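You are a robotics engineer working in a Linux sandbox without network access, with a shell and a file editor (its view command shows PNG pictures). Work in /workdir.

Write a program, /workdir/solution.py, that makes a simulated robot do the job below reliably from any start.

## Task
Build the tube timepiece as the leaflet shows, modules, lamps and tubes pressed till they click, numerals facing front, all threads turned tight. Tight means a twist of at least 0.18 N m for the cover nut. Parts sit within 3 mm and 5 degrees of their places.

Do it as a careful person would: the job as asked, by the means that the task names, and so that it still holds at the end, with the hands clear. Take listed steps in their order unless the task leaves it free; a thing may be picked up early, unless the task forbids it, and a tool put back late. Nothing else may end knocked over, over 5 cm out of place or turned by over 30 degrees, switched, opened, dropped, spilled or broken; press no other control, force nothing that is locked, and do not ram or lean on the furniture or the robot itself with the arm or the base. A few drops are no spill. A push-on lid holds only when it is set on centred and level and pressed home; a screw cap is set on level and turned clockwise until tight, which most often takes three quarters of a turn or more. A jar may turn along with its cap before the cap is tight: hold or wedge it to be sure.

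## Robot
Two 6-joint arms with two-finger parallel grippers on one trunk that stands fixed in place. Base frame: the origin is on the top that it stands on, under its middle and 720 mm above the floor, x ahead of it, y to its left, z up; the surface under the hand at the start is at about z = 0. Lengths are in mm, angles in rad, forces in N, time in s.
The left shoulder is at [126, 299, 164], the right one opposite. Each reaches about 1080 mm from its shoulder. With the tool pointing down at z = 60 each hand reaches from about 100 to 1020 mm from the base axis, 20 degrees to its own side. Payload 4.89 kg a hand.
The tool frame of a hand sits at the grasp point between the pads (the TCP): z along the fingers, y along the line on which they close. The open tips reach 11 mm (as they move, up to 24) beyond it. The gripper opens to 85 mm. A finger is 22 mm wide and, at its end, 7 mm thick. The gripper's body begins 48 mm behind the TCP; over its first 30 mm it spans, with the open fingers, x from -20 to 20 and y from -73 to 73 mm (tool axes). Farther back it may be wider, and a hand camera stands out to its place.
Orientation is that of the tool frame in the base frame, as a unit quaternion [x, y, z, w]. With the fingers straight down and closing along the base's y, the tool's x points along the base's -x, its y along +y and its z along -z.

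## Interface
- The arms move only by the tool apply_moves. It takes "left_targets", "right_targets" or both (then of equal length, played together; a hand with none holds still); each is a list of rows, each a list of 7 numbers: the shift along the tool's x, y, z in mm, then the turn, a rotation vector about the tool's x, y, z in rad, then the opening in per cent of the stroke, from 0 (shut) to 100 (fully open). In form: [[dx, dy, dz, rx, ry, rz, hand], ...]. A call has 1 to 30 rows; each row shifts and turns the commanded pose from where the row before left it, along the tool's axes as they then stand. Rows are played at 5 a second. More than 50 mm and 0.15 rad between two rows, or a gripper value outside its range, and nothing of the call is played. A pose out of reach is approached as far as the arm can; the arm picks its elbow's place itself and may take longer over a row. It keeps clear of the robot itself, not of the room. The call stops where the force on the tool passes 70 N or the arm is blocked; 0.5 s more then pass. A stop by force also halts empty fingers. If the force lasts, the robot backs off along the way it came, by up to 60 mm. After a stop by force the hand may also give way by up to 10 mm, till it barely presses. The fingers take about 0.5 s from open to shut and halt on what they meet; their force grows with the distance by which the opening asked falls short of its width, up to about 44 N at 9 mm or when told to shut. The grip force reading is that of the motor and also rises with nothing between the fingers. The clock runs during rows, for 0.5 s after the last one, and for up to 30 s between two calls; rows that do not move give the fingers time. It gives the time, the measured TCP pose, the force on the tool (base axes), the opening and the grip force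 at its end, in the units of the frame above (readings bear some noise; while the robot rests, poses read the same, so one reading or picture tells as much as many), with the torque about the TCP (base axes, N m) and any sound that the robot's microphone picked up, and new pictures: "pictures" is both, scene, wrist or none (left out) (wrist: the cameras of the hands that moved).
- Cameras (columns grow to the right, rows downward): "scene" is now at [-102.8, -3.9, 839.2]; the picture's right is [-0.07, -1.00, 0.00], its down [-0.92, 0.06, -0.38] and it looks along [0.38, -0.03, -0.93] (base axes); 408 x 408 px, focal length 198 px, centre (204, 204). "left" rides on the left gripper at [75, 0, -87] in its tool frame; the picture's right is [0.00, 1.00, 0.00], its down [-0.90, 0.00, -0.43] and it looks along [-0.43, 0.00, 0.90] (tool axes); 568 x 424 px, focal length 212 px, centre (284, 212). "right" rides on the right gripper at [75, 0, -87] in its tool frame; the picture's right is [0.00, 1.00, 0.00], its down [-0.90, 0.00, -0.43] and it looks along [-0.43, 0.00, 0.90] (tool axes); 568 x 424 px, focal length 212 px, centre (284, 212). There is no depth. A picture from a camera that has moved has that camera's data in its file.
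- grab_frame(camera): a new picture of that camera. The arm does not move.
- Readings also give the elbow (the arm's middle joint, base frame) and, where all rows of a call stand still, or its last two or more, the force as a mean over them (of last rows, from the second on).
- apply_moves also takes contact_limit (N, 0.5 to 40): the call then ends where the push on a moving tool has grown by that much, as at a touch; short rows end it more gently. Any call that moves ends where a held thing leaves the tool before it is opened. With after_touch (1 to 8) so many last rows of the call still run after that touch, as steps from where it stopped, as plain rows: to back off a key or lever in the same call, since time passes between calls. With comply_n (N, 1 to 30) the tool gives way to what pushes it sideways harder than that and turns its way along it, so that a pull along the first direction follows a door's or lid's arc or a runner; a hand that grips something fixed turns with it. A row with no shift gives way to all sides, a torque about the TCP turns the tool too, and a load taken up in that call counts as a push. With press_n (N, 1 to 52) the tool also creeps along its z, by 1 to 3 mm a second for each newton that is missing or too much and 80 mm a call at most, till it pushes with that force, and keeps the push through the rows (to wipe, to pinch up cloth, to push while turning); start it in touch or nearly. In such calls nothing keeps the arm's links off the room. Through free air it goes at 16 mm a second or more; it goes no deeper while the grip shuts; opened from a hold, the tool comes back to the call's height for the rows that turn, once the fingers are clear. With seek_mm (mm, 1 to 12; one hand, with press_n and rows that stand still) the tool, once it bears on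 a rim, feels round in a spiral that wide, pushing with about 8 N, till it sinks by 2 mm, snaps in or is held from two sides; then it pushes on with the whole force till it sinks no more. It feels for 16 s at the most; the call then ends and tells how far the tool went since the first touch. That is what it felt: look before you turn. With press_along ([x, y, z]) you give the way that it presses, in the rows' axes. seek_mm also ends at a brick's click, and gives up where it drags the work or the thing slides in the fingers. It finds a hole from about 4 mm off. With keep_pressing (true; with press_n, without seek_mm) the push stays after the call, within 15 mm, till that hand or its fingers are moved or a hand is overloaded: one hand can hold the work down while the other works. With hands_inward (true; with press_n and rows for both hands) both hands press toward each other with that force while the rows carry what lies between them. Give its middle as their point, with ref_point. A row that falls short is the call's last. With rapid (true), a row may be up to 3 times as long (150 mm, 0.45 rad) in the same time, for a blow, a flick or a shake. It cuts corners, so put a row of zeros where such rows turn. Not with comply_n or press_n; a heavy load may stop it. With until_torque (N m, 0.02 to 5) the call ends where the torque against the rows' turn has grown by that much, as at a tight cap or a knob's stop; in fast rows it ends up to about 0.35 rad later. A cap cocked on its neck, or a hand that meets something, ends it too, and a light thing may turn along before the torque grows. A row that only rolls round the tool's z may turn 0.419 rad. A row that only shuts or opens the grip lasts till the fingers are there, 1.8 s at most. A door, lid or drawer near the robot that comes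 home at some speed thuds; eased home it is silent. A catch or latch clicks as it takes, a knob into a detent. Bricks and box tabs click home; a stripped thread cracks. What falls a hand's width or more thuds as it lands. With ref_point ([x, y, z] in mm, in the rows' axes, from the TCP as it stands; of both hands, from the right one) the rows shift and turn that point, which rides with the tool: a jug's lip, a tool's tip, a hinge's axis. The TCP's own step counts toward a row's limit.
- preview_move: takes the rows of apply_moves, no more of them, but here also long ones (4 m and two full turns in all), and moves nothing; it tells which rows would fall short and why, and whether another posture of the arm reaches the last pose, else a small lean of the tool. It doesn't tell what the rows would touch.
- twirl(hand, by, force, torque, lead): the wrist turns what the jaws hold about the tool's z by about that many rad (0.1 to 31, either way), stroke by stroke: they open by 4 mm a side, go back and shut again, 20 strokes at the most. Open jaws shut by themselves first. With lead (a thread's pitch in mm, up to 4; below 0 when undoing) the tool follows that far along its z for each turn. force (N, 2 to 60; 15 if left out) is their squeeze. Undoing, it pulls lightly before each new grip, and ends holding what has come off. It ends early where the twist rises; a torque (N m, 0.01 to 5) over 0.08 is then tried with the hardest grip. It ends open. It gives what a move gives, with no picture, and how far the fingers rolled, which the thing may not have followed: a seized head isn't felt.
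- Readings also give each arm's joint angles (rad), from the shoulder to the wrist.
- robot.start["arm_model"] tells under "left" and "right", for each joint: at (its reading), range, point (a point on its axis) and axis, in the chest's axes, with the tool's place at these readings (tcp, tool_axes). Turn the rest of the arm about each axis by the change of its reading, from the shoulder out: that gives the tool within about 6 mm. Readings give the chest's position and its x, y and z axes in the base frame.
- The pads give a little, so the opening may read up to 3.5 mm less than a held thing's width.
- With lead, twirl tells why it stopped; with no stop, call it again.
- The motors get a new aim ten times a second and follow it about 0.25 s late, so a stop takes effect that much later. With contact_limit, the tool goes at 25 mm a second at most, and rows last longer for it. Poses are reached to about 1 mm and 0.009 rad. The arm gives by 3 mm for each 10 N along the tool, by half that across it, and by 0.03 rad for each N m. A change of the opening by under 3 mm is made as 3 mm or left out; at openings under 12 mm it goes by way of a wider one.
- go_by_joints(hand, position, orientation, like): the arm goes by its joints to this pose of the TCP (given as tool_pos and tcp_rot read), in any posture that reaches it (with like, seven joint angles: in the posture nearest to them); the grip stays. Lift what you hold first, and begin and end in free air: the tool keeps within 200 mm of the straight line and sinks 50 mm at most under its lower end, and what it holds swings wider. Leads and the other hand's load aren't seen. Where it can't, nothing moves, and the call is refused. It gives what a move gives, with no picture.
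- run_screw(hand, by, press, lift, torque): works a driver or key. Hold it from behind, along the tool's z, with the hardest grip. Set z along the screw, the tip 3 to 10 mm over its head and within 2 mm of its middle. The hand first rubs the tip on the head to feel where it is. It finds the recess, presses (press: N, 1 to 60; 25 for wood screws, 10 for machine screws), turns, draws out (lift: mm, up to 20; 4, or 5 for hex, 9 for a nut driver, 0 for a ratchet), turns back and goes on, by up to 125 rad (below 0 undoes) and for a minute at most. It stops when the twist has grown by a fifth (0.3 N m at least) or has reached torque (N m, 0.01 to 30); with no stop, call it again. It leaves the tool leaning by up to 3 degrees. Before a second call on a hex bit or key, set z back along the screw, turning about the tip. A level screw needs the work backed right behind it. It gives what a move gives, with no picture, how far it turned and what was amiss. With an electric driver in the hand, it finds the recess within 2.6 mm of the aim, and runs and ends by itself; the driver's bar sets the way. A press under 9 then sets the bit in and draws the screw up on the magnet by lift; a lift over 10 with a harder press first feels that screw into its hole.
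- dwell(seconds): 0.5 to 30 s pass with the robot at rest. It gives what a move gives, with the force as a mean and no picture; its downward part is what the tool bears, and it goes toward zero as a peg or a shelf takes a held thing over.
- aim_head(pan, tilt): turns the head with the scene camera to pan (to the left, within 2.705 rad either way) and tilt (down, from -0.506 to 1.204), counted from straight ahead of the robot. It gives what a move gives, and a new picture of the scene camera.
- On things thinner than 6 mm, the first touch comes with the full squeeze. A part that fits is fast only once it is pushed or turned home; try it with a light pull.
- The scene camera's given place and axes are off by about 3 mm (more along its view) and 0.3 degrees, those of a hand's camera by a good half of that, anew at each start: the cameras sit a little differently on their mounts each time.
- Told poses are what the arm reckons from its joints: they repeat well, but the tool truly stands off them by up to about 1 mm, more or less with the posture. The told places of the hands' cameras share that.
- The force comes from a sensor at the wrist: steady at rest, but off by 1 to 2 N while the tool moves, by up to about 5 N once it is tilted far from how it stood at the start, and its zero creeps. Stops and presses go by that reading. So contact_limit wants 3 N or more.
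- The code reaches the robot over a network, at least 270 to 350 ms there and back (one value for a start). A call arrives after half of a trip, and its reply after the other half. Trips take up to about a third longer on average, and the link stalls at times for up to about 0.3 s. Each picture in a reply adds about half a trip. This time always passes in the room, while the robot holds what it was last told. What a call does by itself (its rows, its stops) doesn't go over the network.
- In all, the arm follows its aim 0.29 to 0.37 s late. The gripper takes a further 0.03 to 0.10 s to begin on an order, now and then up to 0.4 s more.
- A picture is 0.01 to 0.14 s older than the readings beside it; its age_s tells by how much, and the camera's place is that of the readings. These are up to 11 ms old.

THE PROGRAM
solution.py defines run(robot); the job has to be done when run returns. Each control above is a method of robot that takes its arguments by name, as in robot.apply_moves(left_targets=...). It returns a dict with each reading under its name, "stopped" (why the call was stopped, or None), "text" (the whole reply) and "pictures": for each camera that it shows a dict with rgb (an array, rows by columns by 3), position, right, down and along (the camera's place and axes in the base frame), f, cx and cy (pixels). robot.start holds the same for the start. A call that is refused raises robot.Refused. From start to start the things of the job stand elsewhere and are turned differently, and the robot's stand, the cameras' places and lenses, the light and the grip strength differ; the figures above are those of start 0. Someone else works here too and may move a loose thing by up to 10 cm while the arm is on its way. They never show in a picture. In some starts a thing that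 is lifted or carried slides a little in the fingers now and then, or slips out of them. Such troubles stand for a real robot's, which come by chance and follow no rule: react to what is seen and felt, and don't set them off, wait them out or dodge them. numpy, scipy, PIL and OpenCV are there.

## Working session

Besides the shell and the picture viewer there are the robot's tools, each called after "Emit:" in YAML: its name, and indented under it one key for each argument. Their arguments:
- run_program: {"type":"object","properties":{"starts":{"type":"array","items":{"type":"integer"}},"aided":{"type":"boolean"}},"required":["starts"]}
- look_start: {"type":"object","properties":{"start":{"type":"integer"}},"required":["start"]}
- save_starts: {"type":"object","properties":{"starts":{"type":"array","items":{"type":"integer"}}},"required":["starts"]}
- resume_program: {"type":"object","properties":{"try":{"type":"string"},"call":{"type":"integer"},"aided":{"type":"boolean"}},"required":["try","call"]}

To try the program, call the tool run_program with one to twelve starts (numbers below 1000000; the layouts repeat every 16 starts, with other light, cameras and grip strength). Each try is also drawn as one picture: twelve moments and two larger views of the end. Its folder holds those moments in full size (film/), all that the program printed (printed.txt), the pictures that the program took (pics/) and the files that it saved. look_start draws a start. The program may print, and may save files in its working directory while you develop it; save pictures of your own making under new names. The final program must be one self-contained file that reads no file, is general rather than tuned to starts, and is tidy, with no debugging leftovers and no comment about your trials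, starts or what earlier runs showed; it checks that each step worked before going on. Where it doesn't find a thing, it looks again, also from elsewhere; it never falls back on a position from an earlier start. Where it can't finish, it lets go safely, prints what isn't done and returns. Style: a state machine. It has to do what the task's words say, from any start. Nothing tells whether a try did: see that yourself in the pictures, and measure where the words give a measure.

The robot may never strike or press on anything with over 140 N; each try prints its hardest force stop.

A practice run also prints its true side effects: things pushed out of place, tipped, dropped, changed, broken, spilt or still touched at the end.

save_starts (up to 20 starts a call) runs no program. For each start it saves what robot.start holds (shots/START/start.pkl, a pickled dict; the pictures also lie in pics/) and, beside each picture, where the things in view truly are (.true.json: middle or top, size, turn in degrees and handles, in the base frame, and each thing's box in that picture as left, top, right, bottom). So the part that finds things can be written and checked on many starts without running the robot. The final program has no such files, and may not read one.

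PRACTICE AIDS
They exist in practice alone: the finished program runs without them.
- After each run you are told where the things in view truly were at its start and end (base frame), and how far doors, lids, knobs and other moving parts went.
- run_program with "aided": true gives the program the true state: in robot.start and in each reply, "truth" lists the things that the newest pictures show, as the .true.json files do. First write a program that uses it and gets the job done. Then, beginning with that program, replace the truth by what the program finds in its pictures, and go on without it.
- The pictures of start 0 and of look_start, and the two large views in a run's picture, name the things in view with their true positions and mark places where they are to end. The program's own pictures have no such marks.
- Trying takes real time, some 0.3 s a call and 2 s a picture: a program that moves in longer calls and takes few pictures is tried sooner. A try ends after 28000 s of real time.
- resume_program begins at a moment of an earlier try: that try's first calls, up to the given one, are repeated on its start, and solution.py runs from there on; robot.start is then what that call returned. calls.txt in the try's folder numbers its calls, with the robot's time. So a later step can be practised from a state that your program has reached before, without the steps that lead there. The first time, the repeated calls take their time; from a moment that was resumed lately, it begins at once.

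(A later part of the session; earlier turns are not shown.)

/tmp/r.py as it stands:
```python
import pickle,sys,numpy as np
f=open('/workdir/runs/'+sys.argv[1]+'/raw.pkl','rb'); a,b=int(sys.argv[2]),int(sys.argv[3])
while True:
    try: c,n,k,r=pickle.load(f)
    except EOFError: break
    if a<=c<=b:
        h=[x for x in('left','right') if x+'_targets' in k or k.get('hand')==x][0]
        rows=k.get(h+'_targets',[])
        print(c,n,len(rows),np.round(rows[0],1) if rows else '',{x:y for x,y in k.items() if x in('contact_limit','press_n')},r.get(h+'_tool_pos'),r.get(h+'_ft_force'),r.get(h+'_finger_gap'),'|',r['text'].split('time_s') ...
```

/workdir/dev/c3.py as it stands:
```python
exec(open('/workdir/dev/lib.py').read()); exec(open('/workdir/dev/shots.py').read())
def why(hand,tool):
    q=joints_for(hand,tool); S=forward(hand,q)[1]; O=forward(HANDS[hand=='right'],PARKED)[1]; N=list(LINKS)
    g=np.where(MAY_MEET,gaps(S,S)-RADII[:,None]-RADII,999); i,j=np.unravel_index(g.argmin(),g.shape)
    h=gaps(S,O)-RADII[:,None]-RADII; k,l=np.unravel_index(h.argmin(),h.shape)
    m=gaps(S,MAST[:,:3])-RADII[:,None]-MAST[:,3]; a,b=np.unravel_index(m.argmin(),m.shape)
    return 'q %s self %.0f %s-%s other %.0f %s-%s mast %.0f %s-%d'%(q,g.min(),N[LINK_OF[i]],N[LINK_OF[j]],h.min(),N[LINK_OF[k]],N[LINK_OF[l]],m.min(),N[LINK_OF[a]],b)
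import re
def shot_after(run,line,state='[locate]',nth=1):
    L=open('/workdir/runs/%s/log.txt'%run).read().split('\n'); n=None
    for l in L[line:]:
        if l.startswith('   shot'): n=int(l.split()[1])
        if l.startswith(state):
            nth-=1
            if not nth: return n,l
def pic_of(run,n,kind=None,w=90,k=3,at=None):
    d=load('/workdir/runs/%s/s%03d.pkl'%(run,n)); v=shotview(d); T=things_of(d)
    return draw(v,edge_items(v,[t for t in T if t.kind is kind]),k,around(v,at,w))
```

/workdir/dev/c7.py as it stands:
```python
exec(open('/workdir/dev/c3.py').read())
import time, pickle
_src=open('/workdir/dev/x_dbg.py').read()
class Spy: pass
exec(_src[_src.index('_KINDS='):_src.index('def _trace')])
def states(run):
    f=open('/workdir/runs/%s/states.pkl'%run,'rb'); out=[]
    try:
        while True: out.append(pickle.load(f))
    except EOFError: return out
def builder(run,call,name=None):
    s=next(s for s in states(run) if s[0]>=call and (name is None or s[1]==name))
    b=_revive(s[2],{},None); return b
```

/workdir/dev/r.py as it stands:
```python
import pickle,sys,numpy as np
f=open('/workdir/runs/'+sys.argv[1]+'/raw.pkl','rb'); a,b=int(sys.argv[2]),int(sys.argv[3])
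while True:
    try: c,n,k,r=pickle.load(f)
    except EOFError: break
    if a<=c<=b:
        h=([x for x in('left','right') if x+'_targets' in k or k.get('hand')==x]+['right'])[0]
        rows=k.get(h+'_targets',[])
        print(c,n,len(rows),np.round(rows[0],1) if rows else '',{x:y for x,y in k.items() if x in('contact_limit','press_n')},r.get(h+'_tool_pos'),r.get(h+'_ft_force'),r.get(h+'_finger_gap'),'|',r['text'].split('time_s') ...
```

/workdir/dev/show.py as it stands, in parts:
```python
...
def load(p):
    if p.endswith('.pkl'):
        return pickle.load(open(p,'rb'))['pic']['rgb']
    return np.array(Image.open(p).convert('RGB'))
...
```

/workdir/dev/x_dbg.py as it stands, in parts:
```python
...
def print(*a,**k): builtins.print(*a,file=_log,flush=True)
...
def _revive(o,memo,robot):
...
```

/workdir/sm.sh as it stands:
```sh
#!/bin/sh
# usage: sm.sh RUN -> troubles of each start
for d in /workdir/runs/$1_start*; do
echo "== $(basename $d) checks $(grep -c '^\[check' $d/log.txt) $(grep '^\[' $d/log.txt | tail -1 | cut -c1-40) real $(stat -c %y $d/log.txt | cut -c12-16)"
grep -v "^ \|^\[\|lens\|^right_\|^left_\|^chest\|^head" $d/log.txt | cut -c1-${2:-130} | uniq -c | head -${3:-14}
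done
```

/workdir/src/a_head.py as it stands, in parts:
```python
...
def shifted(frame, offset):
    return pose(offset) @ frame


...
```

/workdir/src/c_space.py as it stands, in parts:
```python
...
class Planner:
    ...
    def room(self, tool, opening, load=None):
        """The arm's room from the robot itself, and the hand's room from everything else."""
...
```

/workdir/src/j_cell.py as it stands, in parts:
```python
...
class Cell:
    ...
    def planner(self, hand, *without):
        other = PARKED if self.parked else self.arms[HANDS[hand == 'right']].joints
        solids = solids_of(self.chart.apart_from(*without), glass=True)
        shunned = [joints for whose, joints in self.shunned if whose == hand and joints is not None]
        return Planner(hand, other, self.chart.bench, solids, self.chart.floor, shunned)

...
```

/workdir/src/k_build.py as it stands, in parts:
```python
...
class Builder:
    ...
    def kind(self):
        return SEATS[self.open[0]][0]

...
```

Emit:
run_program:
  starts: [129,130,131,132,133,134,135,136,137,138,139,140]

```text
start 129: the program ran to its end; ended at 1471 s after 751 calls; force stops 0; side effects: none; picture: runs/063_start129/film.png
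truly, at the start (base frame, mm): clock plinth middle [186.0, -1.0, 26.0], turned 123.0 degrees; clock cover middle [402.0, -30.0, 14.0], turned -90.0 degrees; controller module middle [332.0, -283.0, 16.0], turned -88.0 degrees; digit tube middle [353.0, 297.0, 39.0], turned -60.0 degrees; digit tube middle [370.0, 250.0, 39.0], turned -55.0 degrees; dot lamp middle [387.0, 203.0, 29.0], turned -70.0 degrees; leaflet middle [555.0, -100.0, 133.0], turned -88.0 degrees; leaflet middle [541.0, 345.0, 133.0], turned 90.0 degrees; hood nut middle [725.0, 246.0, 125.0], turned 90.0 degrees; hood nut middle [725.0, 114.0, 125.0], turned 90.0 degrees; yellow scrap tray middle [725.0, 420.0, 13.0], turned 90.0 degrees; inlet hood middle [725.0, 180.0, 127.0], turned 90.0 degrees; fleece cassette middle [725.0, 180.0, 100.0], turned 90.0 degrees; clogged cassette middle [725.0, -45.0, 10.0], turned 90.0 degrees; cover rest middle [402.0, -30.0, 6.0], turned -90.0 degrees; new cassette middle [725.0, 180.0, 80.0], turned 90.0 degrees
truly, at the end (base frame, mm): clock plinth middle [183.0, -1.0, 26.0], turned 123.0 degrees; clock cover middle [199.0, 9.0, 42.0], turned 123.0 degrees; supply module middle [203.0, -77.0, 39.0], turned 123.0 degrees; controller module middle [163.0, -14.0, 38.0], turned 123.0 degrees; timekeeper module middle [125.0, 45.0, 38.0], turned 123.0 degrees; digit tube middle [233.0, -43.0, 62.0], turned 123.0 degrees; digit tube middle [151.0, 83.0, 62.0], turned 123.0 degrees; digit tube middle [192.0, 20.0, 62.0], turned 124.0 degrees; digit tube middle [206.0, -1.0, 62.0], turned 123.0 degrees; digit tube middle [165.0, 62.0, 62.0], turned 124.0 degrees; dot lamp middle [219.0, -22.0, 52.0], turned 170.0 degrees

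start 130: the program ran to its end; ended at 1663 s after 827 calls; force stops 0; side effects: none; picture: runs/063_start130/film.png
truly, at the start (base frame, mm): clock plinth middle [166.0, 194.0, 26.0], turned -34.0 degrees; cover spacer middle [275.0, 38.0, 6.0], turned 17.0 degrees; clock cover middle [369.0, 299.0, 14.0], turned -98.0 degrees; supply module middle [371.0, -239.0, 10.0], turned -2.0 degrees; controller module middle [385.0, -62.0, 16.0], turned -96.0 degrees; timekeeper module middle [393.0, 16.0, 16.0], turned -96.0 degrees; cover nut middle [265.0, -6.0, 8.0], turned 139.0 degrees; cover nut middle [338.0, 91.0, 8.0], turned 15.0 degrees; digit tube middle [241.0, 574.0, 39.0], turned -90.0 degrees; digit tube middle [293.0, 574.0, 39.0], turned -55.0 degrees; digit tube middle [241.0, 524.0, 39.0], turned -110.0 degrees; digit tube middle [293.0, 524.0, 39.0], turned -80.0 degrees; digit tube middle [241.0, 474.0, 39.0], turned -130.0 degrees; digit tube middle [293.0, 474.0, 39.0], turned -75.0 degrees; dot lamp middle [241.0, 424.0, 29.0], turned -90.0 degrees; dot lamp middle [293.0, 424.0, 29.0], turned -90.0 degrees
truly, at the end (base frame, mm): clock plinth middle [166.0, 194.0, 26.0], turned -34.0 degrees; clock cover middle [156.0, 179.0, 42.0], turned -34.0 degrees; supply module middle [117.0, 256.0, 39.0], turned -34.0 degrees; controller module middle [180.0, 214.0, 38.0], turned -33.0 degrees; digit tube middle [104.0, 213.0, 62.0], turned -33.0 degrees

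start 131: the program ran to its end; ended at 1801 s after 892 calls; force stops 0; side effects: none; picture: runs/063_start131/film.png
truly, at the start (base frame, mm): clock plinth middle [220.0, 118.0, 26.0], turned 112.0 degrees; clock cover middle [384.0, 94.0, 14.0], turned -98.0 degrees; supply module middle [405.0, -288.0, 17.0], turned -90.0 degrees; controller module middle [405.0, -218.0, 16.0], turned -90.0 degrees; timekeeper module middle [405.0, -140.0, 16.0], turned -90.0 degrees; cover nut middle [268.0, -101.0, 8.0], turned -23.0 degrees; cover nut middle [351.0, -192.0, 8.0], turned 67.0 degrees; digit tube middle [343.0, 460.0, 39.0], turned -39.0 degrees; digit tube middle [308.0, 397.0, 39.0], turned -94.0 degrees; digit tube middle [358.0, 412.0, 39.0], turned -64.0 degrees; digit tube middle [322.0, 349.0, 39.0], turned -114.0 degrees; digit tube middle [372.0, 364.0, 39.0], turned -59.0 degrees; dot lamp middle [336.0, 302.0, 29.0], turned -74.0 degrees; dot lamp middle [386.0, 316.0, 29.0], turned -74.0 degrees; leaflet middle [541.0, 445.0, 133.0], turned 90.0 degrees; leaflet middle [539.0, 0.0, 133.0], turned -90.0 degrees
truly, at the end (base frame, mm): clock plinth middle [219.0, 118.0, 26.0], turned 112.0 degrees; clock cover middle [236.0, 126.0, 42.0], turned 112.0 degrees; supply module middle [225.0, 40.0, 39.0], turned 112.0 degrees; controller module middle [196.0, 109.0, 38.0], turned 113.0 degrees; timekeeper module middle [170.0, 174.0, 38.0], turned 111.0 degrees; cover nut middle [191.0, 236.0, 51.0], turned 164.0 degrees; digit tube middle [213.0, 183.0, 62.0], turned 113.0 degrees; digit tube middle [231.0, 137.0, 62.0], turned 113.0 degrees; digit tube middle [203.0, 207.0, 62.0], turned 112.0 degrees

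start 132: the program ran to its end; ended at 1698 s after 880 calls; force stops 0; side effects: none; picture: runs/063_start132/film.png
truly, at the start (base frame, mm): clock plinth middle [184.0, 4.0, 26.0], turned 60.0 degrees; clock cover middle [386.0, 38.0, 14.0], turned -96.0 degrees; supply module middle [404.0, -346.0, 17.0], turned -90.0 degrees; controller module middle [404.0, -276.0, 16.0], turned -90.0 degrees; timekeeper module middle [404.0, -198.0, 16.0], turned -90.0 degrees; cover nut middle [245.0, -251.0, 8.0], turned -48.0 degrees; digit tube middle [310.0, 377.0, 39.0], turned -112.0 degrees; digit tube middle [358.0, 358.0, 39.0], turned -77.0 degrees; digit tube middle [292.0, 331.0, 39.0], turned -132.0 degrees; digit tube middle [340.0, 312.0, 39.0], turned -102.0 degrees; digit tube middle [273.0, 284.0, 39.0], turned -152.0 degrees; digit tube middle [322.0, 265.0, 39.0], turned -97.0 degrees; leaflet middle [554.0, -49.0, 133.0], turned -94.0 degrees; leaflet middle [541.0, 395.0, 133.0], turned 90.0 degrees; hood nut middle [725.0, 164.0, 125.0], turned 90.0 degrees; clogged cassette middle [725.0, 5.0, 10.0], turned 90.0 degrees
truly, at the end (base frame, mm): clock plinth middle [183.0, 4.0, 26.0], turned 60.0 degrees; clock cover middle [199.0, -7.0, 42.0], turned 59.0 degrees; supply module middle [124.0, -49.0, 39.0], turned 59.0 degrees; controller module middle [162.0, 16.0, 38.0], turned 60.0 degrees; timekeeper module middle [197.0, 76.0, 38.0], turned 60.0 degrees; cover nut middle [138.0, -109.0, 51.0], turned -135.0 degrees; cover nut middle [260.0, 97.0, 51.0], turned -56.0 degrees; digit tube middle [206.0, 5.0, 62.0], turned 61.0 degrees; digit tube middle [230.0, 47.0, 62.0], turned 61.0 degrees; digit tube middle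 [192.0, -17.0, 62.0], turned 60.0 degrees; digit tube middle [244.0, 70.0, 62.0], turned 60.0 degrees; dot lamp middle [218.0, 26.0, 52.0], turned 113.0 degrees

start 133: the program ran to its end; ended at 1548 s after 760 calls; force stops 0; side effects: none; picture: runs/063_start133/film.png
truly, at the start (base frame, mm): clock plinth middle [130.0, -135.0, 26.0], turned 7.0 degrees; cover spacer middle [254.0, -12.0, 6.0], turned 118.0 degrees; clock cover middle [402.0, 20.0, 14.0], turned -90.0 degrees; supply module middle [335.0, -345.0, 17.0], turned -114.0 degrees; controller module middle [364.0, -281.0, 16.0], turned -114.0 degrees; timekeeper module middle [396.0, -210.0, 16.0], turned -114.0 degrees; cover nut middle [267.0, -430.0, 8.0], turned -86.0 degrees; digit tube middle [256.0, 310.0, 39.0], turned -98.0 degrees; digit tube middle [308.0, 302.0, 39.0], turned -63.0 degrees; digit tube middle [249.0, 260.0, 39.0], turned -118.0 degrees; digit tube middle [300.0, 253.0, 39.0], turned -88.0 degrees; digit tube middle [242.0, 211.0, 39.0], turned -138.0 degrees; digit tube middle [293.0, 203.0, 39.0], turned -83.0 degrees; dot lamp middle [286.0, 154.0, 29.0], turned -98.0 degrees; leaflet middle [541.0, 395.0, 133.0], turned 90.0 degrees; leaflet middle [551.0, -46.0, 133.0], turned -87.0 degrees
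truly, at the end (base frame, mm): clock plinth middle [130.0, -135.0, 26.0], turned 7.0 degrees; clock cover middle [132.0, -153.0, 42.0], turned 6.0 degrees; supply module middle [52.0, -119.0, 39.0], turned 6.0 degrees; controller module middle [127.0, -111.0, 38.0], turned 7.0 degrees; timekeeper module middle [197.0, -103.0, 38.0], turned 7.0 degrees; cover nut middle [13.0, -167.0, 51.0], turned 21.0 degrees; digit tube middle [194.0, -146.0, 62.0], turned 7.0 degrees; digit tube middle [45.0, -164.0, 62.0], turned 8.0 degrees; digit tube middle [145.0, -152.0, 62.0], turned 8.0 degrees; digit tube middle [219.0, -143.0, 62.0], turned 8.0 degrees; digit tube middle [70.0, -161.0, 62.0], turned 8.0 degrees; dot lamp middle [95.0, -158.0, 52.0], turned 27.0 degrees

start 134: the program ran to its end; ended at 1600 s after 855 calls; force stops 0; side effects: none; picture: runs/063_start134/film.png
truly, at the start (base frame, mm): clock plinth middle [178.0, 46.0, 26.0], turned -105.0 degrees; cover spacer middle [278.0, -310.0, 6.0], turned 114.0 degrees; clock cover middle [330.0, 38.0, 14.0], turned -95.0 degrees; supply module middle [354.0, -325.0, 17.0], turned -93.0 degrees; controller module middle [357.0, -255.0, 16.0], turned -93.0 degrees; timekeeper module middle [360.0, -177.0, 16.0], turned -93.0 degrees; cover nut middle [272.0, -222.0, 8.0], turned -80.0 degrees; digit tube middle [223.0, 408.0, 39.0], turned -90.0 degrees; digit tube middle [275.0, 408.0, 39.0], turned -55.0 degrees; digit tube middle [223.0, 358.0, 39.0], turned -110.0 degrees; digit tube middle [275.0, 358.0, 39.0], turned -80.0 degrees; digit tube middle [223.0, 308.0, 39.0], turned -130.0 degrees; digit tube middle [275.0, 308.0, 39.0], turned -75.0 degrees; dot lamp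 middle [223.0, 258.0, 29.0], turned -90.0 degrees; dot lamp middle [275.0, 258.0, 29.0], turned -90.0 degrees; leaflet middle [494.0, -43.0, 133.0], turned -90.0 degrees
truly, at the end (base frame, mm): clock plinth middle [178.0, 46.0, 26.0], turned -106.0 degrees; cover spacer middle [192.0, 167.0, 34.0], turned 144.0 degrees; clock cover middle [160.0, 51.0, 42.0], turned 75.0 degrees; supply module middle [222.0, 112.0, 39.0], turned -106.0 degrees; controller module middle [201.0, 40.0, 38.0], turned -106.0 degrees; cover nut middle [192.0, 167.0, 51.0], turned 5.0 degrees; digit tube middle [136.0, -33.0, 62.0], turned -105.0 degrees; digit tube middle [177.0, 111.0, 62.0], turned -105.0 degrees; digit tube middle [184.0, 136.0, 62.0], turned -105.0 degrees; digit tube middle [156.0, 39.0, 62.0], turned -106.0 degrees; digit tube middle [163.0, 64.0, 62.0], turned -106.0 degrees; digit tube middle [143.0, -8.0, 62.0], turned -105.0 degrees; dot lamp middle [150.0, 15.0, 52.0], turned 44.0 degrees; dot lamp middle [170.0, 88.0, 52.0], turned -76.0 degrees

start 135: the program ran to its end; ended at 1484 s after 758 calls; force stops 0; side effects: none; picture: runs/063_start135/film.png
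truly, at the start (base frame, mm): clock plinth middle [201.0, 44.0, 26.0], turned -40.0 degrees; cover spacer middle [308.0, -205.0, 6.0], turned 135.0 degrees; clock cover middle [398.0, 58.0, 14.0], turned -90.0 degrees; supply module middle [387.0, -346.0, 17.0], turned -83.0 degrees; controller module middle [379.0, -277.0, 16.0], turned -83.0 degrees; timekeeper module middle [371.0, -199.0, 16.0], turned -83.0 degrees; digit tube middle [342.0, 384.0, 39.0], turned -98.0 degrees; digit tube middle [394.0, 377.0, 39.0], turned -63.0 degrees; digit tube middle [335.0, 334.0, 39.0], turned -118.0 degrees; digit tube middle [387.0, 327.0, 39.0], turned -88.0 degrees; digit tube middle [328.0, 285.0, 39.0], turned -138.0 degrees; digit tube middle [380.0, 278.0, 39.0], turned -83.0 degrees; dot lamp middle [321.0, 235.0, 29.0], turned -98.0 degrees; dot lamp middle [373.0, 228.0, 29.0], turned -98.0 degrees; leaflet middle [553.0, -45.0, 133.0], turned -88.0 degrees; cover rest middle [398.0, 58.0, 6.0], turned -90.0 degrees
truly, at the end (base frame, mm): clock plinth middle [200.0, 43.0, 26.0], turned -42.0 degrees; clock cover middle [187.0, 29.0, 42.0], turned -41.0 degrees; supply module middle [160.0, 111.0, 39.0], turned -42.0 degrees; controller module middle [216.0, 61.0, 38.0], turned -41.0 degrees; timekeeper module middle [268.0, 14.0, 38.0], turned -42.0 degrees; cover nut middle [97.0, 109.0, 51.0], turned 28.0 degrees; digit tube middle [177.0, 38.0, 62.0], turned -41.0 degrees; digit tube middle [141.0, 70.0, 62.0], turned -42.0 degrees; digit tube middle [121.0, 87.0, 62.0], turned -41.0 degrees; digit tube middle [197.0, 20.0, 62.0], turned -40.0 degrees; dot lamp middle [159.0, 54.0, 52.0], turned -26.0 degrees

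start 136: the program ran to its end; ended at 1742 s after 821 calls; force stops 0; side effects: none; picture: runs/063_start136/film.png
truly, at the start (base frame, mm): clock plinth middle [142.0, 33.0, 26.0], turned 102.0 degrees; clock cover middle [332.0, 13.0, 14.0], turned -87.0 degrees; supply module middle [355.0, -483.0, 13.0], turned -69.0 degrees; controller module middle [348.0, -360.0, 16.0], turned -86.0 degrees; timekeeper module middle [320.0, -234.0, 8.0], turned -134.0 degrees; cover nut middle [271.0, -322.0, 8.0], turned 87.0 degrees; digit tube middle [279.0, 373.0, 39.0], turned -85.0 degrees; digit tube middle [331.0, 378.0, 39.0], turned -50.0 degrees; digit tube middle [284.0, 323.0, 39.0], turned -105.0 degrees; digit tube middle [335.0, 328.0, 39.0], turned -75.0 degrees; digit tube middle [288.0, 273.0, 39.0], turned -125.0 degrees; digit tube middle [340.0, 278.0, 39.0], turned -70.0 degrees; dot lamp middle [293.0, 224.0, 29.0], turned -85.0 degrees; dot lamp middle [344.0, 228.0, 29.0], turned -85.0 degrees; leaflet middle [489.0, -100.0, 133.0], turned -90.0 degrees; hood nut middle [675.0, 114.0, 125.0], turned 90.0 degrees
truly, at the end (base frame, mm): clock plinth middle [141.0, 33.0, 26.0], turned 101.0 degrees; clock cover middle [160.0, 37.0, 42.0], turned 101.0 degrees; supply module middle [132.0, -45.0, 39.0], turned 101.0 degrees; controller module middle [117.0, 29.0, 38.0], turned 102.0 degrees; timekeeper module middle [103.0, 97.0, 38.0], turned 101.0 degrees; cover nut middle [135.0, 155.0, 51.0], turned 68.0 degrees; cover nut middle [183.0, -81.0, 51.0], turned -127.0 degrees; digit tube middle [142.0, 123.0, 62.0], turned 103.0 degrees; digit tube middle [157.0, 50.0, 62.0], turned 103.0 degrees; digit tube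 middle [162.0, 24.0, 62.0], turned 102.0 degrees; digit tube middle [147.0, 98.0, 62.0], turned 103.0 degrees; dot lamp middle [152.0, 74.0, 52.0], turned -103.0 degrees

start 137: the program ran to its end; ended at 1656 s after 779 calls; force stops 0; side effects: none; picture: runs/063_start137/film.png
truly, at the start (base frame, mm): clock plinth middle [171.0, -100.0, 26.0], turned 63.0 degrees; clock cover middle [402.0, 20.0, 14.0], turned -90.0 degrees; supply module middle [405.0, -338.0, 17.0], turned -90.0 degrees; controller module middle [405.0, -268.0, 16.0], turned -90.0 degrees; timekeeper module middle [405.0, -190.0, 16.0], turned -90.0 degrees; cover nut middle [349.0, -331.0, 8.0], turned -14.0 degrees; cover nut middle [331.0, -206.0, 8.0], turned -64.0 degrees; hood nut middle [725.0, 296.0, 125.0], turned 90.0 degrees; leaflet middle [541.0, 395.0, 133.0], turned 90.0 degrees; leaflet middle [539.0, -50.0, 133.0], turned -90.0 degrees; inlet hood middle [725.0, 230.0, 127.0], turned 90.0 degrees; fleece cassette middle [725.0, 230.0, 100.0], turned 90.0 degrees; yellow scrap tray middle [725.0, 470.0, 13.0], turned 90.0 degrees; new cassette middle [725.0, 230.0, 80.0], turned 90.0 degrees; carbon cassette middle [725.0, 230.0, 60.0], turned 90.0 degrees; hood nut middle [725.0, 164.0, 125.0], turned 90.0 degrees
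truly, at the end (base frame, mm): clock plinth middle [169.0, -97.0, 26.0], turned 62.0 degrees; clock cover middle [186.0, -106.0, 42.0], turned 62.0 degrees; supply module middle [112.0, -152.0, 39.0], turned 62.0 degrees; controller module middle [148.0, -86.0, 38.0], turned 62.0 degrees; timekeeper module middle [181.0, -24.0, 38.0], turned 62.0 degrees; cover nut middle [243.0, -1.0, 51.0], turned 17.0 degrees; digit tube middle [215.0, -52.0, 62.0], turned 62.0 degrees; digit tube middle [228.0, -29.0, 62.0], turned 62.0 degrees; digit tube middle [156.0, -161.0, 62.0], turned 61.0 degrees; digit tube middle [180.0, -118.0, 62.0], turned 63.0 degrees; digit tube middle [192.0, -95.0, 62.0], turned 62.0 degrees; dot lamp middle [204.0, -73.0, 52.0], turned -131.0 degrees; dot lamp middle [168.0, -139.0, 52.0], turned 108.0 degrees

start 138: the program ran to its end; ended at 1944 s after 927 calls; force stops 0; side effects: none; picture: runs/063_start138/film.png
truly, at the start (base frame, mm): clock plinth middle [174.0, 244.0, 26.0], turned 7.0 degrees; cover spacer middle [246.0, 517.0, 6.0], turned 153.0 degrees; clock cover middle [331.0, 553.0, 14.0], turned -83.0 degrees; supply module middle [355.0, 112.0, 17.0], turned -90.0 degrees; controller module middle [355.0, 182.0, 16.0], turned -90.0 degrees; timekeeper module middle [355.0, 260.0, 16.0], turned -90.0 degrees; digit tube middle [201.0, 836.0, 39.0], turned -115.0 degrees; digit tube middle [248.0, 814.0, 39.0], turned -80.0 degrees; digit tube middle [179.0, 791.0, 39.0], turned -135.0 degrees; digit tube middle [226.0, 769.0, 39.0], turned -105.0 degrees; digit tube middle [158.0, 746.0, 39.0], turned -155.0 degrees; digit tube middle [205.0, 724.0, 39.0], turned -100.0 degrees; dot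 lamp middle [184.0, 679.0, 29.0], turned -115.0 degrees; leaflet middle [491.0, -40.0, 133.0], turned 90.0 degrees; leaflet middle [491.0, 845.0, 133.0], turned 90.0 degrees; whale spine middle [655.0, -14.0, 64.0], turned 90.0 degrees
truly, at the end (base frame, mm): clock plinth middle [177.0, 243.0, 26.0], turned 7.0 degrees; clock cover middle [180.0, 224.0, 42.0], turned -173.0 degrees; supply module middle [100.0, 257.0, 39.0], turned 7.0 degrees; controller module middle [174.0, 267.0, 38.0], turned 7.0 degrees; timekeeper module middle [244.0, 276.0, 38.0], turned 8.0 degrees; cover nut middle [61.0, 209.0, 51.0], turned 109.0 degrees; digit tube middle [193.0, 226.0, 62.0], turned 8.0 degrees; digit tube middle [92.0, 213.0, 62.0], turned 7.0 degrees; digit tube middle [118.0, 216.0, 62.0], turned 8.0 degrees; digit tube middle [167.0, 223.0, 62.0], turned 9.0 degrees; dot lamp middle [217.0, 229.0, 52.0], turned 130.0 degrees; dot lamp middle [142.0, 219.0, 52.0], turned -2.0 degrees

start 139: the program ran to its end; ended at 1701 s after 804 calls; force stops 0; side effects: none; picture: runs/063_start139/film.png
truly, at the start (base frame, mm): clock plinth middle [191.0, 155.0, 26.0], turned 77.0 degrees; cover spacer middle [339.0, -219.0, 6.0], turned 66.0 degrees; clock cover middle [352.0, -6.0, 14.0], turned -112.0 degrees; supply module middle [407.0, -372.0, 17.0], turned -89.0 degrees; controller module middle [407.0, -302.0, 16.0], turned -89.0 degrees; timekeeper module middle [406.0, -224.0, 16.0], turned -89.0 degrees; cover nut middle [311.0, -327.0, 8.0], turned 86.0 degrees; digit tube middle [310.0, 405.0, 39.0], turned -84.0 degrees; digit tube middle [361.0, 410.0, 39.0], turned -49.0 degrees; digit tube middle [315.0, 355.0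, 39.0], turned -104.0 degrees; digit tube middle [367.0, 361.0, 39.0], turned -74.0 degrees; digit tube middle [321.0, 305.0, 39.0], turned -124.0 degrees; digit tube middle [373.0, 311.0, 39.0], turned -69.0 degrees; dot lamp middle [327.0, 256.0, 29.0], turned -84.0 degrees; dot lamp middle [326.0, 161.0, 6.0], turned -133.0 degrees; tube holder middle [344.0, 333.0, 7.0], turned -84.0 degrees
truly, at the end (base frame, mm): clock plinth middle [190.0, 154.0, 26.0], turned 77.0 degrees; clock cover middle [208.0, 150.0, 42.0], turned 77.0 degrees; supply module middle [150.0, 86.0, 39.0], turned 77.0 degrees; controller module middle [166.0, 159.0, 38.0], turned 78.0 degrees; timekeeper module middle [182.0, 228.0, 38.0], turned 77.0 degrees; cover nut middle [234.0, 267.0, 51.0], turned 175.0 degrees; digit tube middle [227.0, 236.0, 62.0], turned 79.0 degrees; digit tube middle [211.0, 162.0, 62.0], turned 79.0 degrees; digit tube middle [205.0, 137.0, 62.0], turned 79.0 degrees; digit tube middle [222.0, 210.0, 62.0], turned 79.0 degrees; dot lamp middle [216.0, 186.0, 52.0], turned -131.0 degrees

start 140: the program ran to its end; ended at 1465 s after 750 calls; force stops 0; side effects: none; picture: runs/063_start140/film.png
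truly, at the start (base frame, mm): clock plinth middle [147.0, 9.0, 26.0], turned -85.0 degrees; cover spacer middle [236.0, 187.0, 6.0], turned -174.0 degrees; cover spacer middle [225.0, -178.0, 6.0], turned 113.0 degrees; clock cover middle [369.0, 82.0, 14.0], turned -80.0 degrees; supply module middle [384.0, -365.0, 17.0], turned -88.0 degrees; controller module middle [381.0, -295.0, 16.0], turned -88.0 degrees; timekeeper module middle [398.0, -89.0, 9.0], turned 1.0 degrees; cover nut middle [290.0, -349.0, 8.0], turned 164.0 degrees; cover nut middle [220.0, -393.0, 8.0], turned 145.0 degrees; digit tube middle [266.0, 397.0, 39.0], turned -66.0 degrees; digit tube middle [313.0, 418.0, 39.0], turned -31.0 degrees; digit tube middle [286.0, 351.0, 39.0], turned -86.0 degrees; digit tube middle [334.0, 373.0, 39.0], turned -56.0 degrees; digit tube middle [307.0, 306.0, 39.0], turned -106.0 degrees; digit tube middle [354.0, 327.0, 39.0], turned -51.0 degrees; dot lamp middle [327.0, 260.0, 29.0], turned -66.0 degrees
truly, at the end (base frame, mm): clock plinth middle [147.0, 9.0, 26.0], turned -85.0 degrees; clock cover middle [128.0, 8.0, 42.0], turned -85.0 degrees; supply module middle [165.0, 86.0, 39.0], turned -86.0 degrees; controller module middle [171.0, 11.0, 38.0], turned -85.0 degrees; timekeeper module middle [177.0, -58.0, 38.0], turned -85.0 degrees; cover nut middle [138.0, -112.0, 51.0], turned 126.0 degrees; cover nut middle [119.0, 127.0, 51.0], turned 56.0 degrees; digit tube middle [135.0, -80.0, 62.0], turned -85.0 degrees; digit tube middle [123.0, 70.0, 62.0], turned -84.0 degrees; digit tube middle [121.0, 96.0, 62.0], turned -86.0 degrees; digit tube middle [129.0, -5.0, 62.0], turned -85.0 degrees; dot lamp middle [125.0, 45.0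, 52.0], turned -32.0 degrees; dot lamp middle [131.0, -30.0, 52.0], turned 89.0 degrees
```

```bash
cd /workdir; ./sm.sh 063 110 12; cat runs/063_start129/printed.txt | head
```

```text
== 063_start129 checks 16 [stand_up] t 1471.3 call 751 cpu 1.2  real 10:16
== 063_start130 checks 16 [stand_up] t 1662.5 call 827 cpu 0.5  real 10:18
== 063_start131 checks 16 [stand_up] t 1800.7 call 892 cpu 0.1  real 10:20
      1 bring: the right arm stopped short: stopped in row 28 (right hand): the held thing left the tool; the commande
== 063_start132 checks 16 [stand_up] t 1697.7 call 880 cpu 0.6  real 10:19
== 063_start133 checks 16 [stand_up] t 1548.3 call 760 cpu 0.3  real 10:16
== 063_start134 checks 16 [stand_up] t 1599.9 call 855 cpu 0.5  real 10:16
== 063_start135 checks 16 [stand_up] t 1484.1 call 758 cpu 0.3  real 10:15
== 063_start136 checks 16 [stand_up] t 1741.5 call 821 cpu 0.2  real 10:19
== 063_start137 checks 16 [stand_up] t 1655.4 call 779 cpu 0.9  real 10:17
== 063_start138 checks 16 [stand_up] t 1944.3 call 927 cpu 0.1  real 10:23
      1 take: the fingers did not close on the spacer
      1 bring: the right arm stopped short: stopped in row 6 (right hand): the held thing left the tool; the commanded
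      1 press_home: the lamp does not go home
== 063_start139 checks 16 [stand_up] t 1701.2 call 804 cpu 0.1  real 10:19
== 063_start140 checks 16 [stand_up] t 1464.7 call 750 cpu 0.3  real 10:15
```

```bash
cd /workdir && grep -n "does not go home\|did not close\|left the tool" runs/063_start138/log.txt | cut -c1-60; n=$(grep -n "lamp does not go home" runs/063_start138/log.txt | cut -d: -f1); sed -n "$((n-32)),$((n+28))p" runs/063_start138/log.txt | cut -c1-170
```

```text
124:take: the fingers did not close on the spacer
275:      ! apply_moves 449 stopped in row 6 (right hand): t
276:bring: the right arm stopped short: stopped in row 6 (ri
413:press_home: the lamp does not go home
      press 18 height 1.8 [-4.4  2.3 16.3] []
      press 25 height 1.7 [-3.5  3.4 24.4] []
      ! apply_moves 639 None ['snap']
      press 32 height 0.9 [-6.8  1.5 33.2] ['snap']
[check] t 1357.6 call 644 cpu 0.0 
   shot 86 left t 1367.5 [187. 678.  92.] yaw 165 lean 1
   shot 87 left t 1374.8 [183. 676.  92.] yaw 60 lean 1
      lamp [186. 683.  35.] 0.85(z7 t0 y0) 0.00(z6 t90 y15) 0.31(z20 t90 y154)
      again 0.85
[locate] t 1374.8 call 652 cpu 1.2 lamp [183.75 678.74   7.  ] y0 t0 m0.85
[plan] t 1374.8 call 652 cpu 0.2 left seat 8 cost 22 lean 0/0 open 25
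   shot 88 left t 1381.6 [184. 679. 102.] yaw 90 lean 0
      hover 0.9095128399028638 [-0.03 -0.24  0.  ] 0.0
      weight 0.7
[take] t 1391.2 call 663 cpu 0.0 
   shot 89 left t 1404.2 [139. 224. 124.] yaw -160 lean 1
      load 0.66 0.13 [ 0.74 -0.16  0.06] [-0. -0. -0.] gap 11.9
      host 0.65 [-0.11  0.34  0.58] 0.2 
   shot 90 left t 1409.8 [138. 224.  81.] yaw -159 lean 1
      load 0.74 0.07 [-0.08  0.13  0.  ] [ 0. -0. -0.] gap 11.9
      host 0.64 [-0.04  0.25 -0.12] 0.0 
      miss 0.49 [174.1  247.32   0.07] 5.61
   shot 91 left t 1413.8 [138. 225.  81.] yaw -159 lean 1
      load 0.77 0.07 [-0.13  0.11  0.01] [ 0. -0.  0.] gap 11.9
      host 0.67 [-0.01 -0.26 -0.12] -0.1 
      miss 0.32 [174.09 247.06  -0.05] 5.55
      peck 0 touch 2.1 height 2.1 [0.4 0.  1.2] [] [0.53 0.22]
      press 18 height 1.9 [ 0.5  0.9 11.4] []
      press 25 height 1.9 [-3.1  2.7 15.5] []
      press 32 height 1.9 [-3.2  2.7 15.9] []
      press 39 height 1.9 [-2.8  2.6 15.2] []
      press 46 height 1.9 [-2.8  2.5 15.2] []
press_home: the lamp does not go home
[recover] t 1426.2 call 682 cpu 0.0 
[back_out] t 1429.8 call 684 cpu 0.0 
   shot 92 left t 1433.5 [138. 224.  81.] yaw -159 lean 1
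      load 0.77 0.06 [-0.23  0.1   0.  ] [ 0.  -0.1  0. ] gap 11.9
      host 0.53 [ 3.21 -3.97  0.36] 1.5 
      miss 4.18 [177.29 243.09   0.31] 7.01
   shot 93 left t 1437.7 [142. 219.  81.] yaw -158 lean 1
      load 0.77 0.07 [-0.07  0.12  0.01] [ 0.  -0.1  0. ] gap 11.9
      host 0.67 [-0.09  0.31 -0.33] -0.0 
      miss 0.40 [177.2  243.39  -0.02] 6.96
      peck 1 touch 2.0 height 2.0 [0.3 0.5 1.5] [] [ 0.43 -0.18]
      press 18 height 1.8 [-3.7  3.7 16.7] []
      ! apply_moves 693 None ['snap']
      press 25 height 1.5 [-2.7  2.4 25.4] ['snap']
[check] t 1451.8 call 698 cpu 0.0 
[locate] t 1451.8 call 698 cpu 0.0 tube [158.59 746.87   7.  ] y-115 t0 m0.00
   shot 94 left t 1461.1 [123. 768. 105.] yaw -30 lean 15
      mark 0.94 at 202
[read_tube] t 1461.1 call 702 cpu 0.5 tube [158.43 746.11   7.  ] y-157 t0 m0.00
[plan] t 1461.1 call 702 cpu 0.1 left seat 15 cost 6 lean 0/0 open 31
   shot 95 left t 1467.3 [158. 746. 123.] yaw -67 lean 0
      hover 0.7066917871352139 [-0.39 -0.05  0.  ] 0.0
      weight 0.7
[take] t 1476.8 call 713 cpu 0.0 
   shot 96 left t 1491.8 [267. 235. 145.] yaw 97 lean 0
      load 0.40 0.41 [ 0.34 -0.01 -0.  ] [ 0. -0.  0.] gap 18.0
      host 0.84 [-0.3  -0.43  0.46] -0.1 
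   shot 97 left t 1497.6 [267. 235. 103.] yaw 97 lean 0
```

View /workdir/runs/063_start138/film.png

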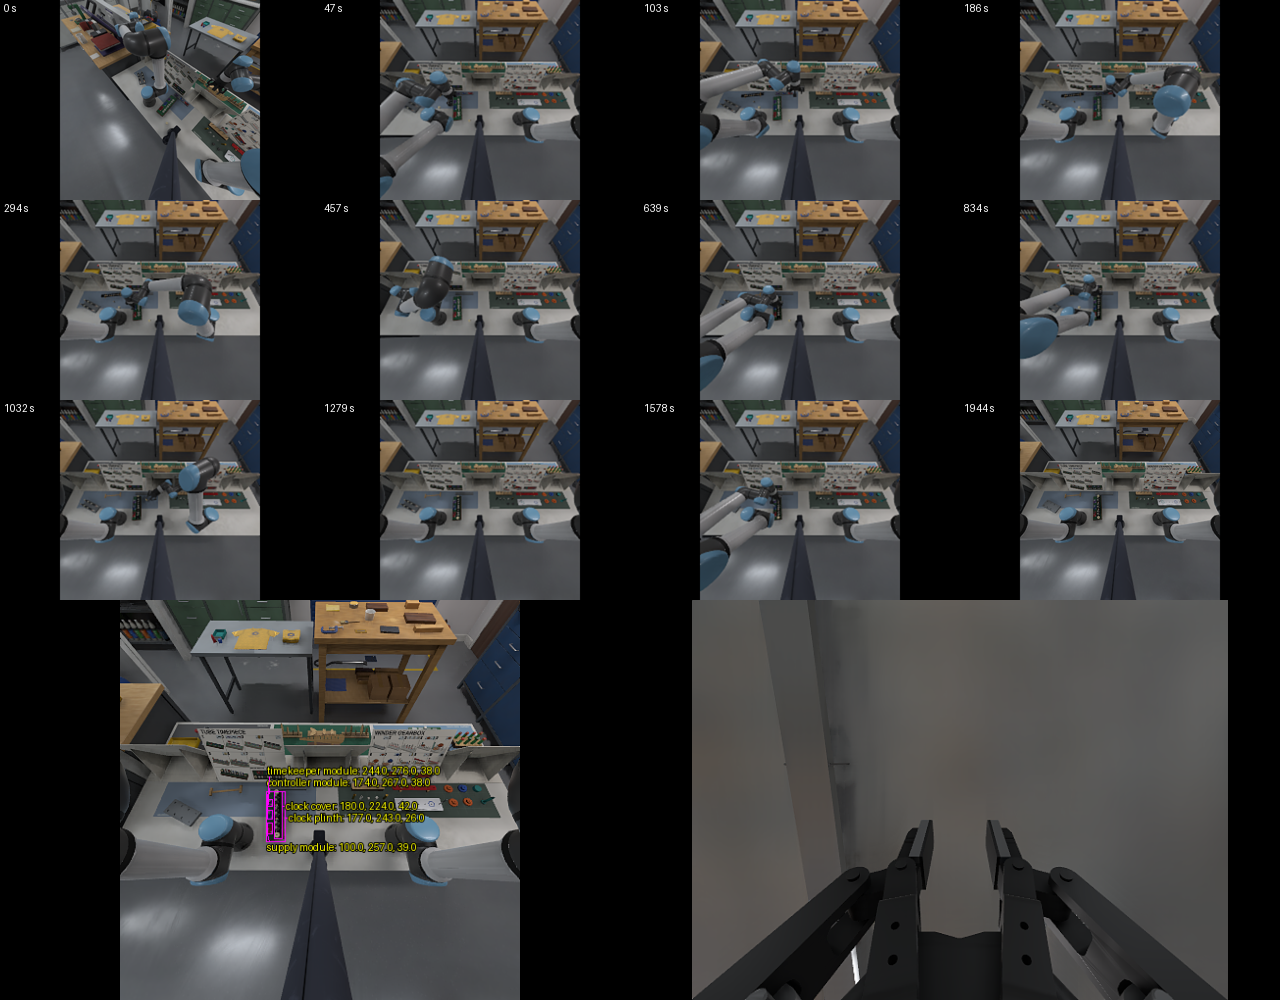

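```bash
cd /workdir && python3 dev/r.py 063_start138 675 694 220 | cut -c1-330
```

```text
675 apply_moves 9 [-0.  -0.   1.5  0.  -0.  -0.   0. ] {'contact_limit': 4.0} [138.6, 225.1, 71.2] [0.4, 0.0, 1.2] 11.9 | 
676 apply_moves 5 [-0. -0.  0.  0. -0. -0.  0.] {'press_n': 18} [138.6, 224.9, 71.0] [0.5, 0.9, 11.4] 11.9 | 
677 apply_moves 5 [ 0.2 -0.1 -0.   0.  -0.  -0.   0. ] {'press_n': 25} [138.8, 224.7, 71.0] [-3.1, 2.7, 15.5] 11.9 | 
678 apply_moves 5 [-0.4 -0.7 -0.   0.  -0.  -0.   0. ] {'press_n': 32} [138.8, 224.6, 71.0] [-3.2, 2.7, 15.9] 11.9 | 
679 apply_moves 5 [-0.4 -0.7 -0.   0.  -0.  -0.   0. ] {'press_n': 39} [138.8, 224.6, 71.0] [-2.8, 2.6, 15.2] 11.9 | 
680 apply_moves 5 [-0.3 -0.7 -0.   0.  -0.  -0.   0. ] {'press_n': 46} [138.8, 224.6, 71.0] [-2.8, 2.5, 15.2] 11.9 | 
681 apply_moves 2 [ 1.6  3.  -5.3  0.  -0.  -0.   0. ] {} [139.9, 223.4, 71.5] [-1.9, 1.6, 1.2] 11.9 | 
682 apply_moves 2 [ 0.6  1.5 -0.5  0.  -0.  -0.   0. ] {} [141.0, 221.9, 72.1] [-3.4, 2.4, 1.7] 11.9 | 
683 apply_moves 2 [ 0.5  1.8 -0.6  0.  -0.  -0.   0. ] {} [141.9, 220.5, 72.7] [-2.3, 2.5, 1.1] 11.9 | 
684 apply_moves 6 [ 0.   0.  -1.4  0.  -0.  -0.   0. ] {'contact_limit': 3.5} [142.6, 220.0, 80.6] [0.5, -0.2, -0.4] 11.9 | 
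685 apply_moves 1 [-2.1 -3.  -0.5  0.   0.   0.   0. ] {'contact_limit': 6} [139.9, 222.5, 81.7] [0.9, 0.0, 0.1] 11.9 | 
686 go_by_joints 0  {} [138.0, 223.5, 80.8] [0.7, 0.0, 0.2] 11.9 | 
687 apply_moves 1 [ 0. -0.  0.  0.  0. -0.  0.] {} [138.0, 223.5, 80.8] [0.8, 0.0, 0.3] 11.9 | 
688 apply_moves 1 [ 2.   6.1 -0.   0.  -0.  -0.   0. ] {'contact_limit': 6} [142.1, 218.8, 80.7] [0.2, 0.5, 0.9] 11.9 | 
689 go_by_joints 0  {} [142.1, 218.8, 80.6] [0.1, 0.2, 0.9] 11.9 | 
690 apply_moves 1 [0. 0. 0. 0. 0. 0. 0.] {} [142.1, 218.8, 80.6] [0.1, 0.4, 1.0] 11.9 | 
691 apply_moves 9 [-0.   0.   1.4  0.   0.   0.   0. ] {'contact_limit': 4.0} [142.1, 219.0, 71.1] [0.3, 0.5, 1.5] 11.9 | 
692 apply_moves 5 [0. 0. 0. 0. 0. 0. 0.] {'press_n': 18} [142.3, 218.9, 70.9] [-3.7, 3.7, 16.7] 11.9 | 
693 apply_moves 5 [-0.4 -1.   0.   0.   0.   0.   0. ] {'press_n': 25} [142.2, 219.0, 70.6] [-2.7, 2.4, 25.4] 11.9 | 
694 apply_moves 2 [ 0.7  1.  -8.9  0.   0.   0.   0. ] {} [142.2, 219.3, 70.0] [0.8, 0.4, -2.3] 11.9 | 
```

```bash
cd /workdir && cat > dev/t24.py <<'E'
exec(open('/workdir/dev/c7.py').read())
import builtins; print=builtins.print
S=[s for s in states('063_start138') if s[1]=='press_home']
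for s in S:
    b=_revive(s[2],{},None); a=b.arm; P=b.cell.planner(a.hand)
    print(s[0],b.thing.kind.name[:8],a.hand,a.aim[:3,3].round(),[round(P.room(shifted(a.aim,-d*Z),0)[0],1) for d in (0,5,10,16)],why(a.hand,a.aim))
E
python3 dev/t24.py | cut -c1-220
```

```text
92 supply m right [100. 260.  63.] [np.float64(40.0), np.float64(39.5), np.float64(38.3), np.float64(36.1)] q [ 1.3   0.56  1.63  2.28  1.52 -0.4 ] self 84 fore-gripper other 75 gripper-column mast 105 elbow-17
130 controll right [178. 266.  63.] [np.float64(52.5), np.float64(51.2), np.float64(50.1), np.float64(48.9)] q [ 1.19  0.59  1.58  2.25  1.52 -0.51] self 84 fore-gripper other 87 knuckles-foot mast 107 elbow-16
173 timekeep left [245. 277.  61.] [np.float64(4.1), np.float64(2.5), np.float64(0.3), -99.0] q [ 0.06 -0.58  2.73  2.15  1.58  1.76] self 50 upper-wrist2 other 521 elbow-wrist2 mast 190 shoulder-1
241 spacer left [296. 241.  56.] [np.float64(13.6), np.float64(12.5), np.float64(11.3), np.float64(10.1)] q [ 0.33 -0.25  2.67  2.54  1.74  0.97] self 69 upper-wrist2 other 500 elbow-wrist2 mast 193 shoulder-1
281 spacer left [ 58. 211.  56.] [np.float64(13.6), np.float64(12.2), np.float64(10.7), np.float64(9.1)] q [ 1.06 -0.45  2.67  2.03  1.7  -0.63] self 53 shoulder-camera other 488 gripper-column mast 138 gripper-1
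317 cover left [178. 225.  57.] [np.float64(5.6), np.float64(4.0), np.float64(2.4), np.float64(0.1)] q [ 0.31 -0.58  2.72  2.04  1.51 -2.7 ] self 54 upper-wrist2 other 514 knuckles-foot mast 192 shoulder-1
636 lamp left [214. 232.  71.] [np.float64(8.5), np.float64(6.9), np.float64(5.3), np.float64(3.5)] q [ 0.28 -0.58  2.7   2.12  1.56 -0.4 ] self 45 shoulder-camera other 531 knuckles-foot mast 191 shoulder-1
675 lamp left [138. 225.  71.] [np.float64(0.2), -99.0, -99.0, -99.0] q [ 0.49 -0.8   2.76  1.97  1.57 -2.29] self 41 column-wrist1 other 511 knuckles-foot mast 182 knuckles-1
691 lamp left [142. 219.  71.] [np.float64(3.2), np.float64(1.5), -99.0, -99.0] q [ 0.54 -0.71  2.74  2.02  1.58 -2.22] self 49 upper-wrist2 other 505 knuckles-foot mast 181 knuckles-1
727 tube left [267. 235.  92.] [np.float64(25.2), np.float64(23.8), np.float64(22.3), np.float64(20.6)] q [ 0.22 -0.45  2.59  2.13  1.57  1.89] self 84 fore-gripper other 524 elbow-wrist2 mast 189 shoulder-1
766 tube left [241. 232.  93.] [np.float64(20.0), np.float64(18.5), np.float64(16.9), np.float64(15.1)] q [ 0.27 -0.54  2.63  2.1   1.57  0.14] self 68 shoulder-camera other 534 knuckles-foot mast 191 shoulder-1
806 tube left [193. 226.  92.] [np.float64(13.6), np.float64(12.0), np.float64(10.3), np.float64(8.3)] q [ 0.36 -0.67  2.67  2.    1.57 -2.39] self 73 upper-wrist2 other 526 knuckles-foot mast 194 shoulder-1
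844 tube left [166. 223.  92.] [np.float64(10.5), np.float64(8.8), np.float64(7.0), np.float64(5.0)] q [ 0.43 -0.75  2.69  1.95  1.57 -2.29] self 59 shoulder-knuckles other 518 knuckles-foot mast 198 shoulder-1
881 tube left [118. 216.  92.] [np.float64(9.2), np.float64(7.4), np.float64(5.6), np.float64(3.5)] q [ 0.62 -0.81  2.7   1.89  1.58 -2.33] self 48 shoulder-knuckles other 498 knuckles-foot mast 165 knuckles-1
918 tube left [ 92. 213.  92.] [np.float64(8.5), np.float64(6.7), np.float64(4.9), np.float64(2.8)] q [ 0.73 -0.83  2.7   1.88  1.57 -2.53] self 51 shoulder-knuckles other 491 knuckles-foot mast 143 knuckles-1
```

```bash
cd /workdir && python3 - <<'E'
import pickle,numpy as np
S=pickle.load(open('shots/10/start.pkl','rb'))
print([j['range'] for j in S['arm_model']['left']['joints']] if 'joints' in S['arm_model']['left'] else S['arm_model']['left'])
f=open('runs/063_start138/raw.pkl','rb')
while True:
    c,n,k,r=pickle.load(f)
    if c in (675,676,677,680,681,683,693): print(c,r['left_joint angles'],r['text'][:80].replace('\n',' '))
    if c>694: break
E
python3 - <<'E'
import pickle,glob,numpy as np
mx=[]
for p in glob.glob('/workdir/runs/06*_start*/raw.pkl'):
    f=open(p,'rb')
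    try:
        while True:
            c,n,k,r=pickle.load(f)
            for h in('left','right'):
                if h+'_joint angles' in r: mx.append(r[h+'_joint angles'][3])
    except EOFError: pass
mx=np.sort(mx); print(mx[-1],mx[-30:][::5],(mx>2.74).sum(),len(mx))
E
```

```text
{'at': [-1.26344, 0.11816, 0.00017, 1.60396, 1.72316, 1.5708, -1.26344], 'range': [[-2.96706, 2.96706], [-1.65806, 1.95477], [0.0, 0.0], [0.03491, 2.86234], [-1.15192, 4.76475], [-2.96706, 2.96706], [-3.05433, 3.05433]], 'point': [[60.0, 420.0, 0.0], [191.5, 378.3, 0.0], [191.5, 378.3, 0.0], [81.8, 465.6, 422.1], [199.0, 835.0, 363.0], [320.1, 796.6, 363.0], [350.4, 892.0, 263.1]], 'axis': [[0.0, 0.0, -1.0], [-0.9531, 0.3025, 0.0], [0.0, 0.0, 0.0], [-0.9531, 0.3025, 0.0], [0.9531, -0.3025, 0.0], [0.3025, 0.9531, 0.0011], [-0.0003, -0.0011, 1.0]], 'slides': [False, False, False, False, False, False, False], 'tcp': [350.4, 892.1, 121.1], 'tool_axes': [[-1.0, -0.0001, -0.0003], [-0.0001, 1.0, 0.0011], [0.0003, 0.0011, -1.0]]}
675 [0.485, -0.803, 0.0, 2.758, 1.967, 1.564, -2.299] time_s: 1417.0 left_tool_pos: [138.6, 225.1, 71.2] left_tcp_rot: [0.984, 0.178, 
676 [0.489, -0.801, 0.0, 2.759, 1.972, 1.564, -2.295] time_s: 1418.2 left_tool_pos: [138.6, 224.9, 71.0] left_tcp_rot: [0.984, 0.178, 
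677 [0.489, -0.792, 0.0, 2.756, 1.972, 1.564, -2.295] time_s: 1419.4 left_tool_pos: [138.8, 224.7, 71.0] left_tcp_rot: [0.984, 0.178, 
680 [0.489, -0.792, 0.0, 2.756, 1.972, 1.564, -2.295] time_s: 1423.3 left_tool_pos: [138.8, 224.6, 71.0] left_tcp_rot: [0.984, 0.178, 
681 [0.492, -0.78, 0.0, 2.752, 1.977, 1.564, -2.292] time_s: 1424.7 left_tool_pos: [139.9, 223.4, 71.5] left_tcp_rot: [0.984, 0.178, 
683 [0.499, -0.759, 0.0, 2.745, 1.991, 1.564, -2.283] time_s: 1427.6 left_tool_pos: [141.9, 220.5, 72.7] left_tcp_rot: [0.984, 0.179, 
693 [0.541, -0.709, 0.0, 2.738, 2.028, 1.588, -2.213] time_s: 1444.9 left_tool_pos: [142.2, 219.0, 70.6] left_tcp_rot: [0.981, 0.193, 
2.759 [2.738 2.742 2.749 2.749 2.752 2.756] 27 33590
```

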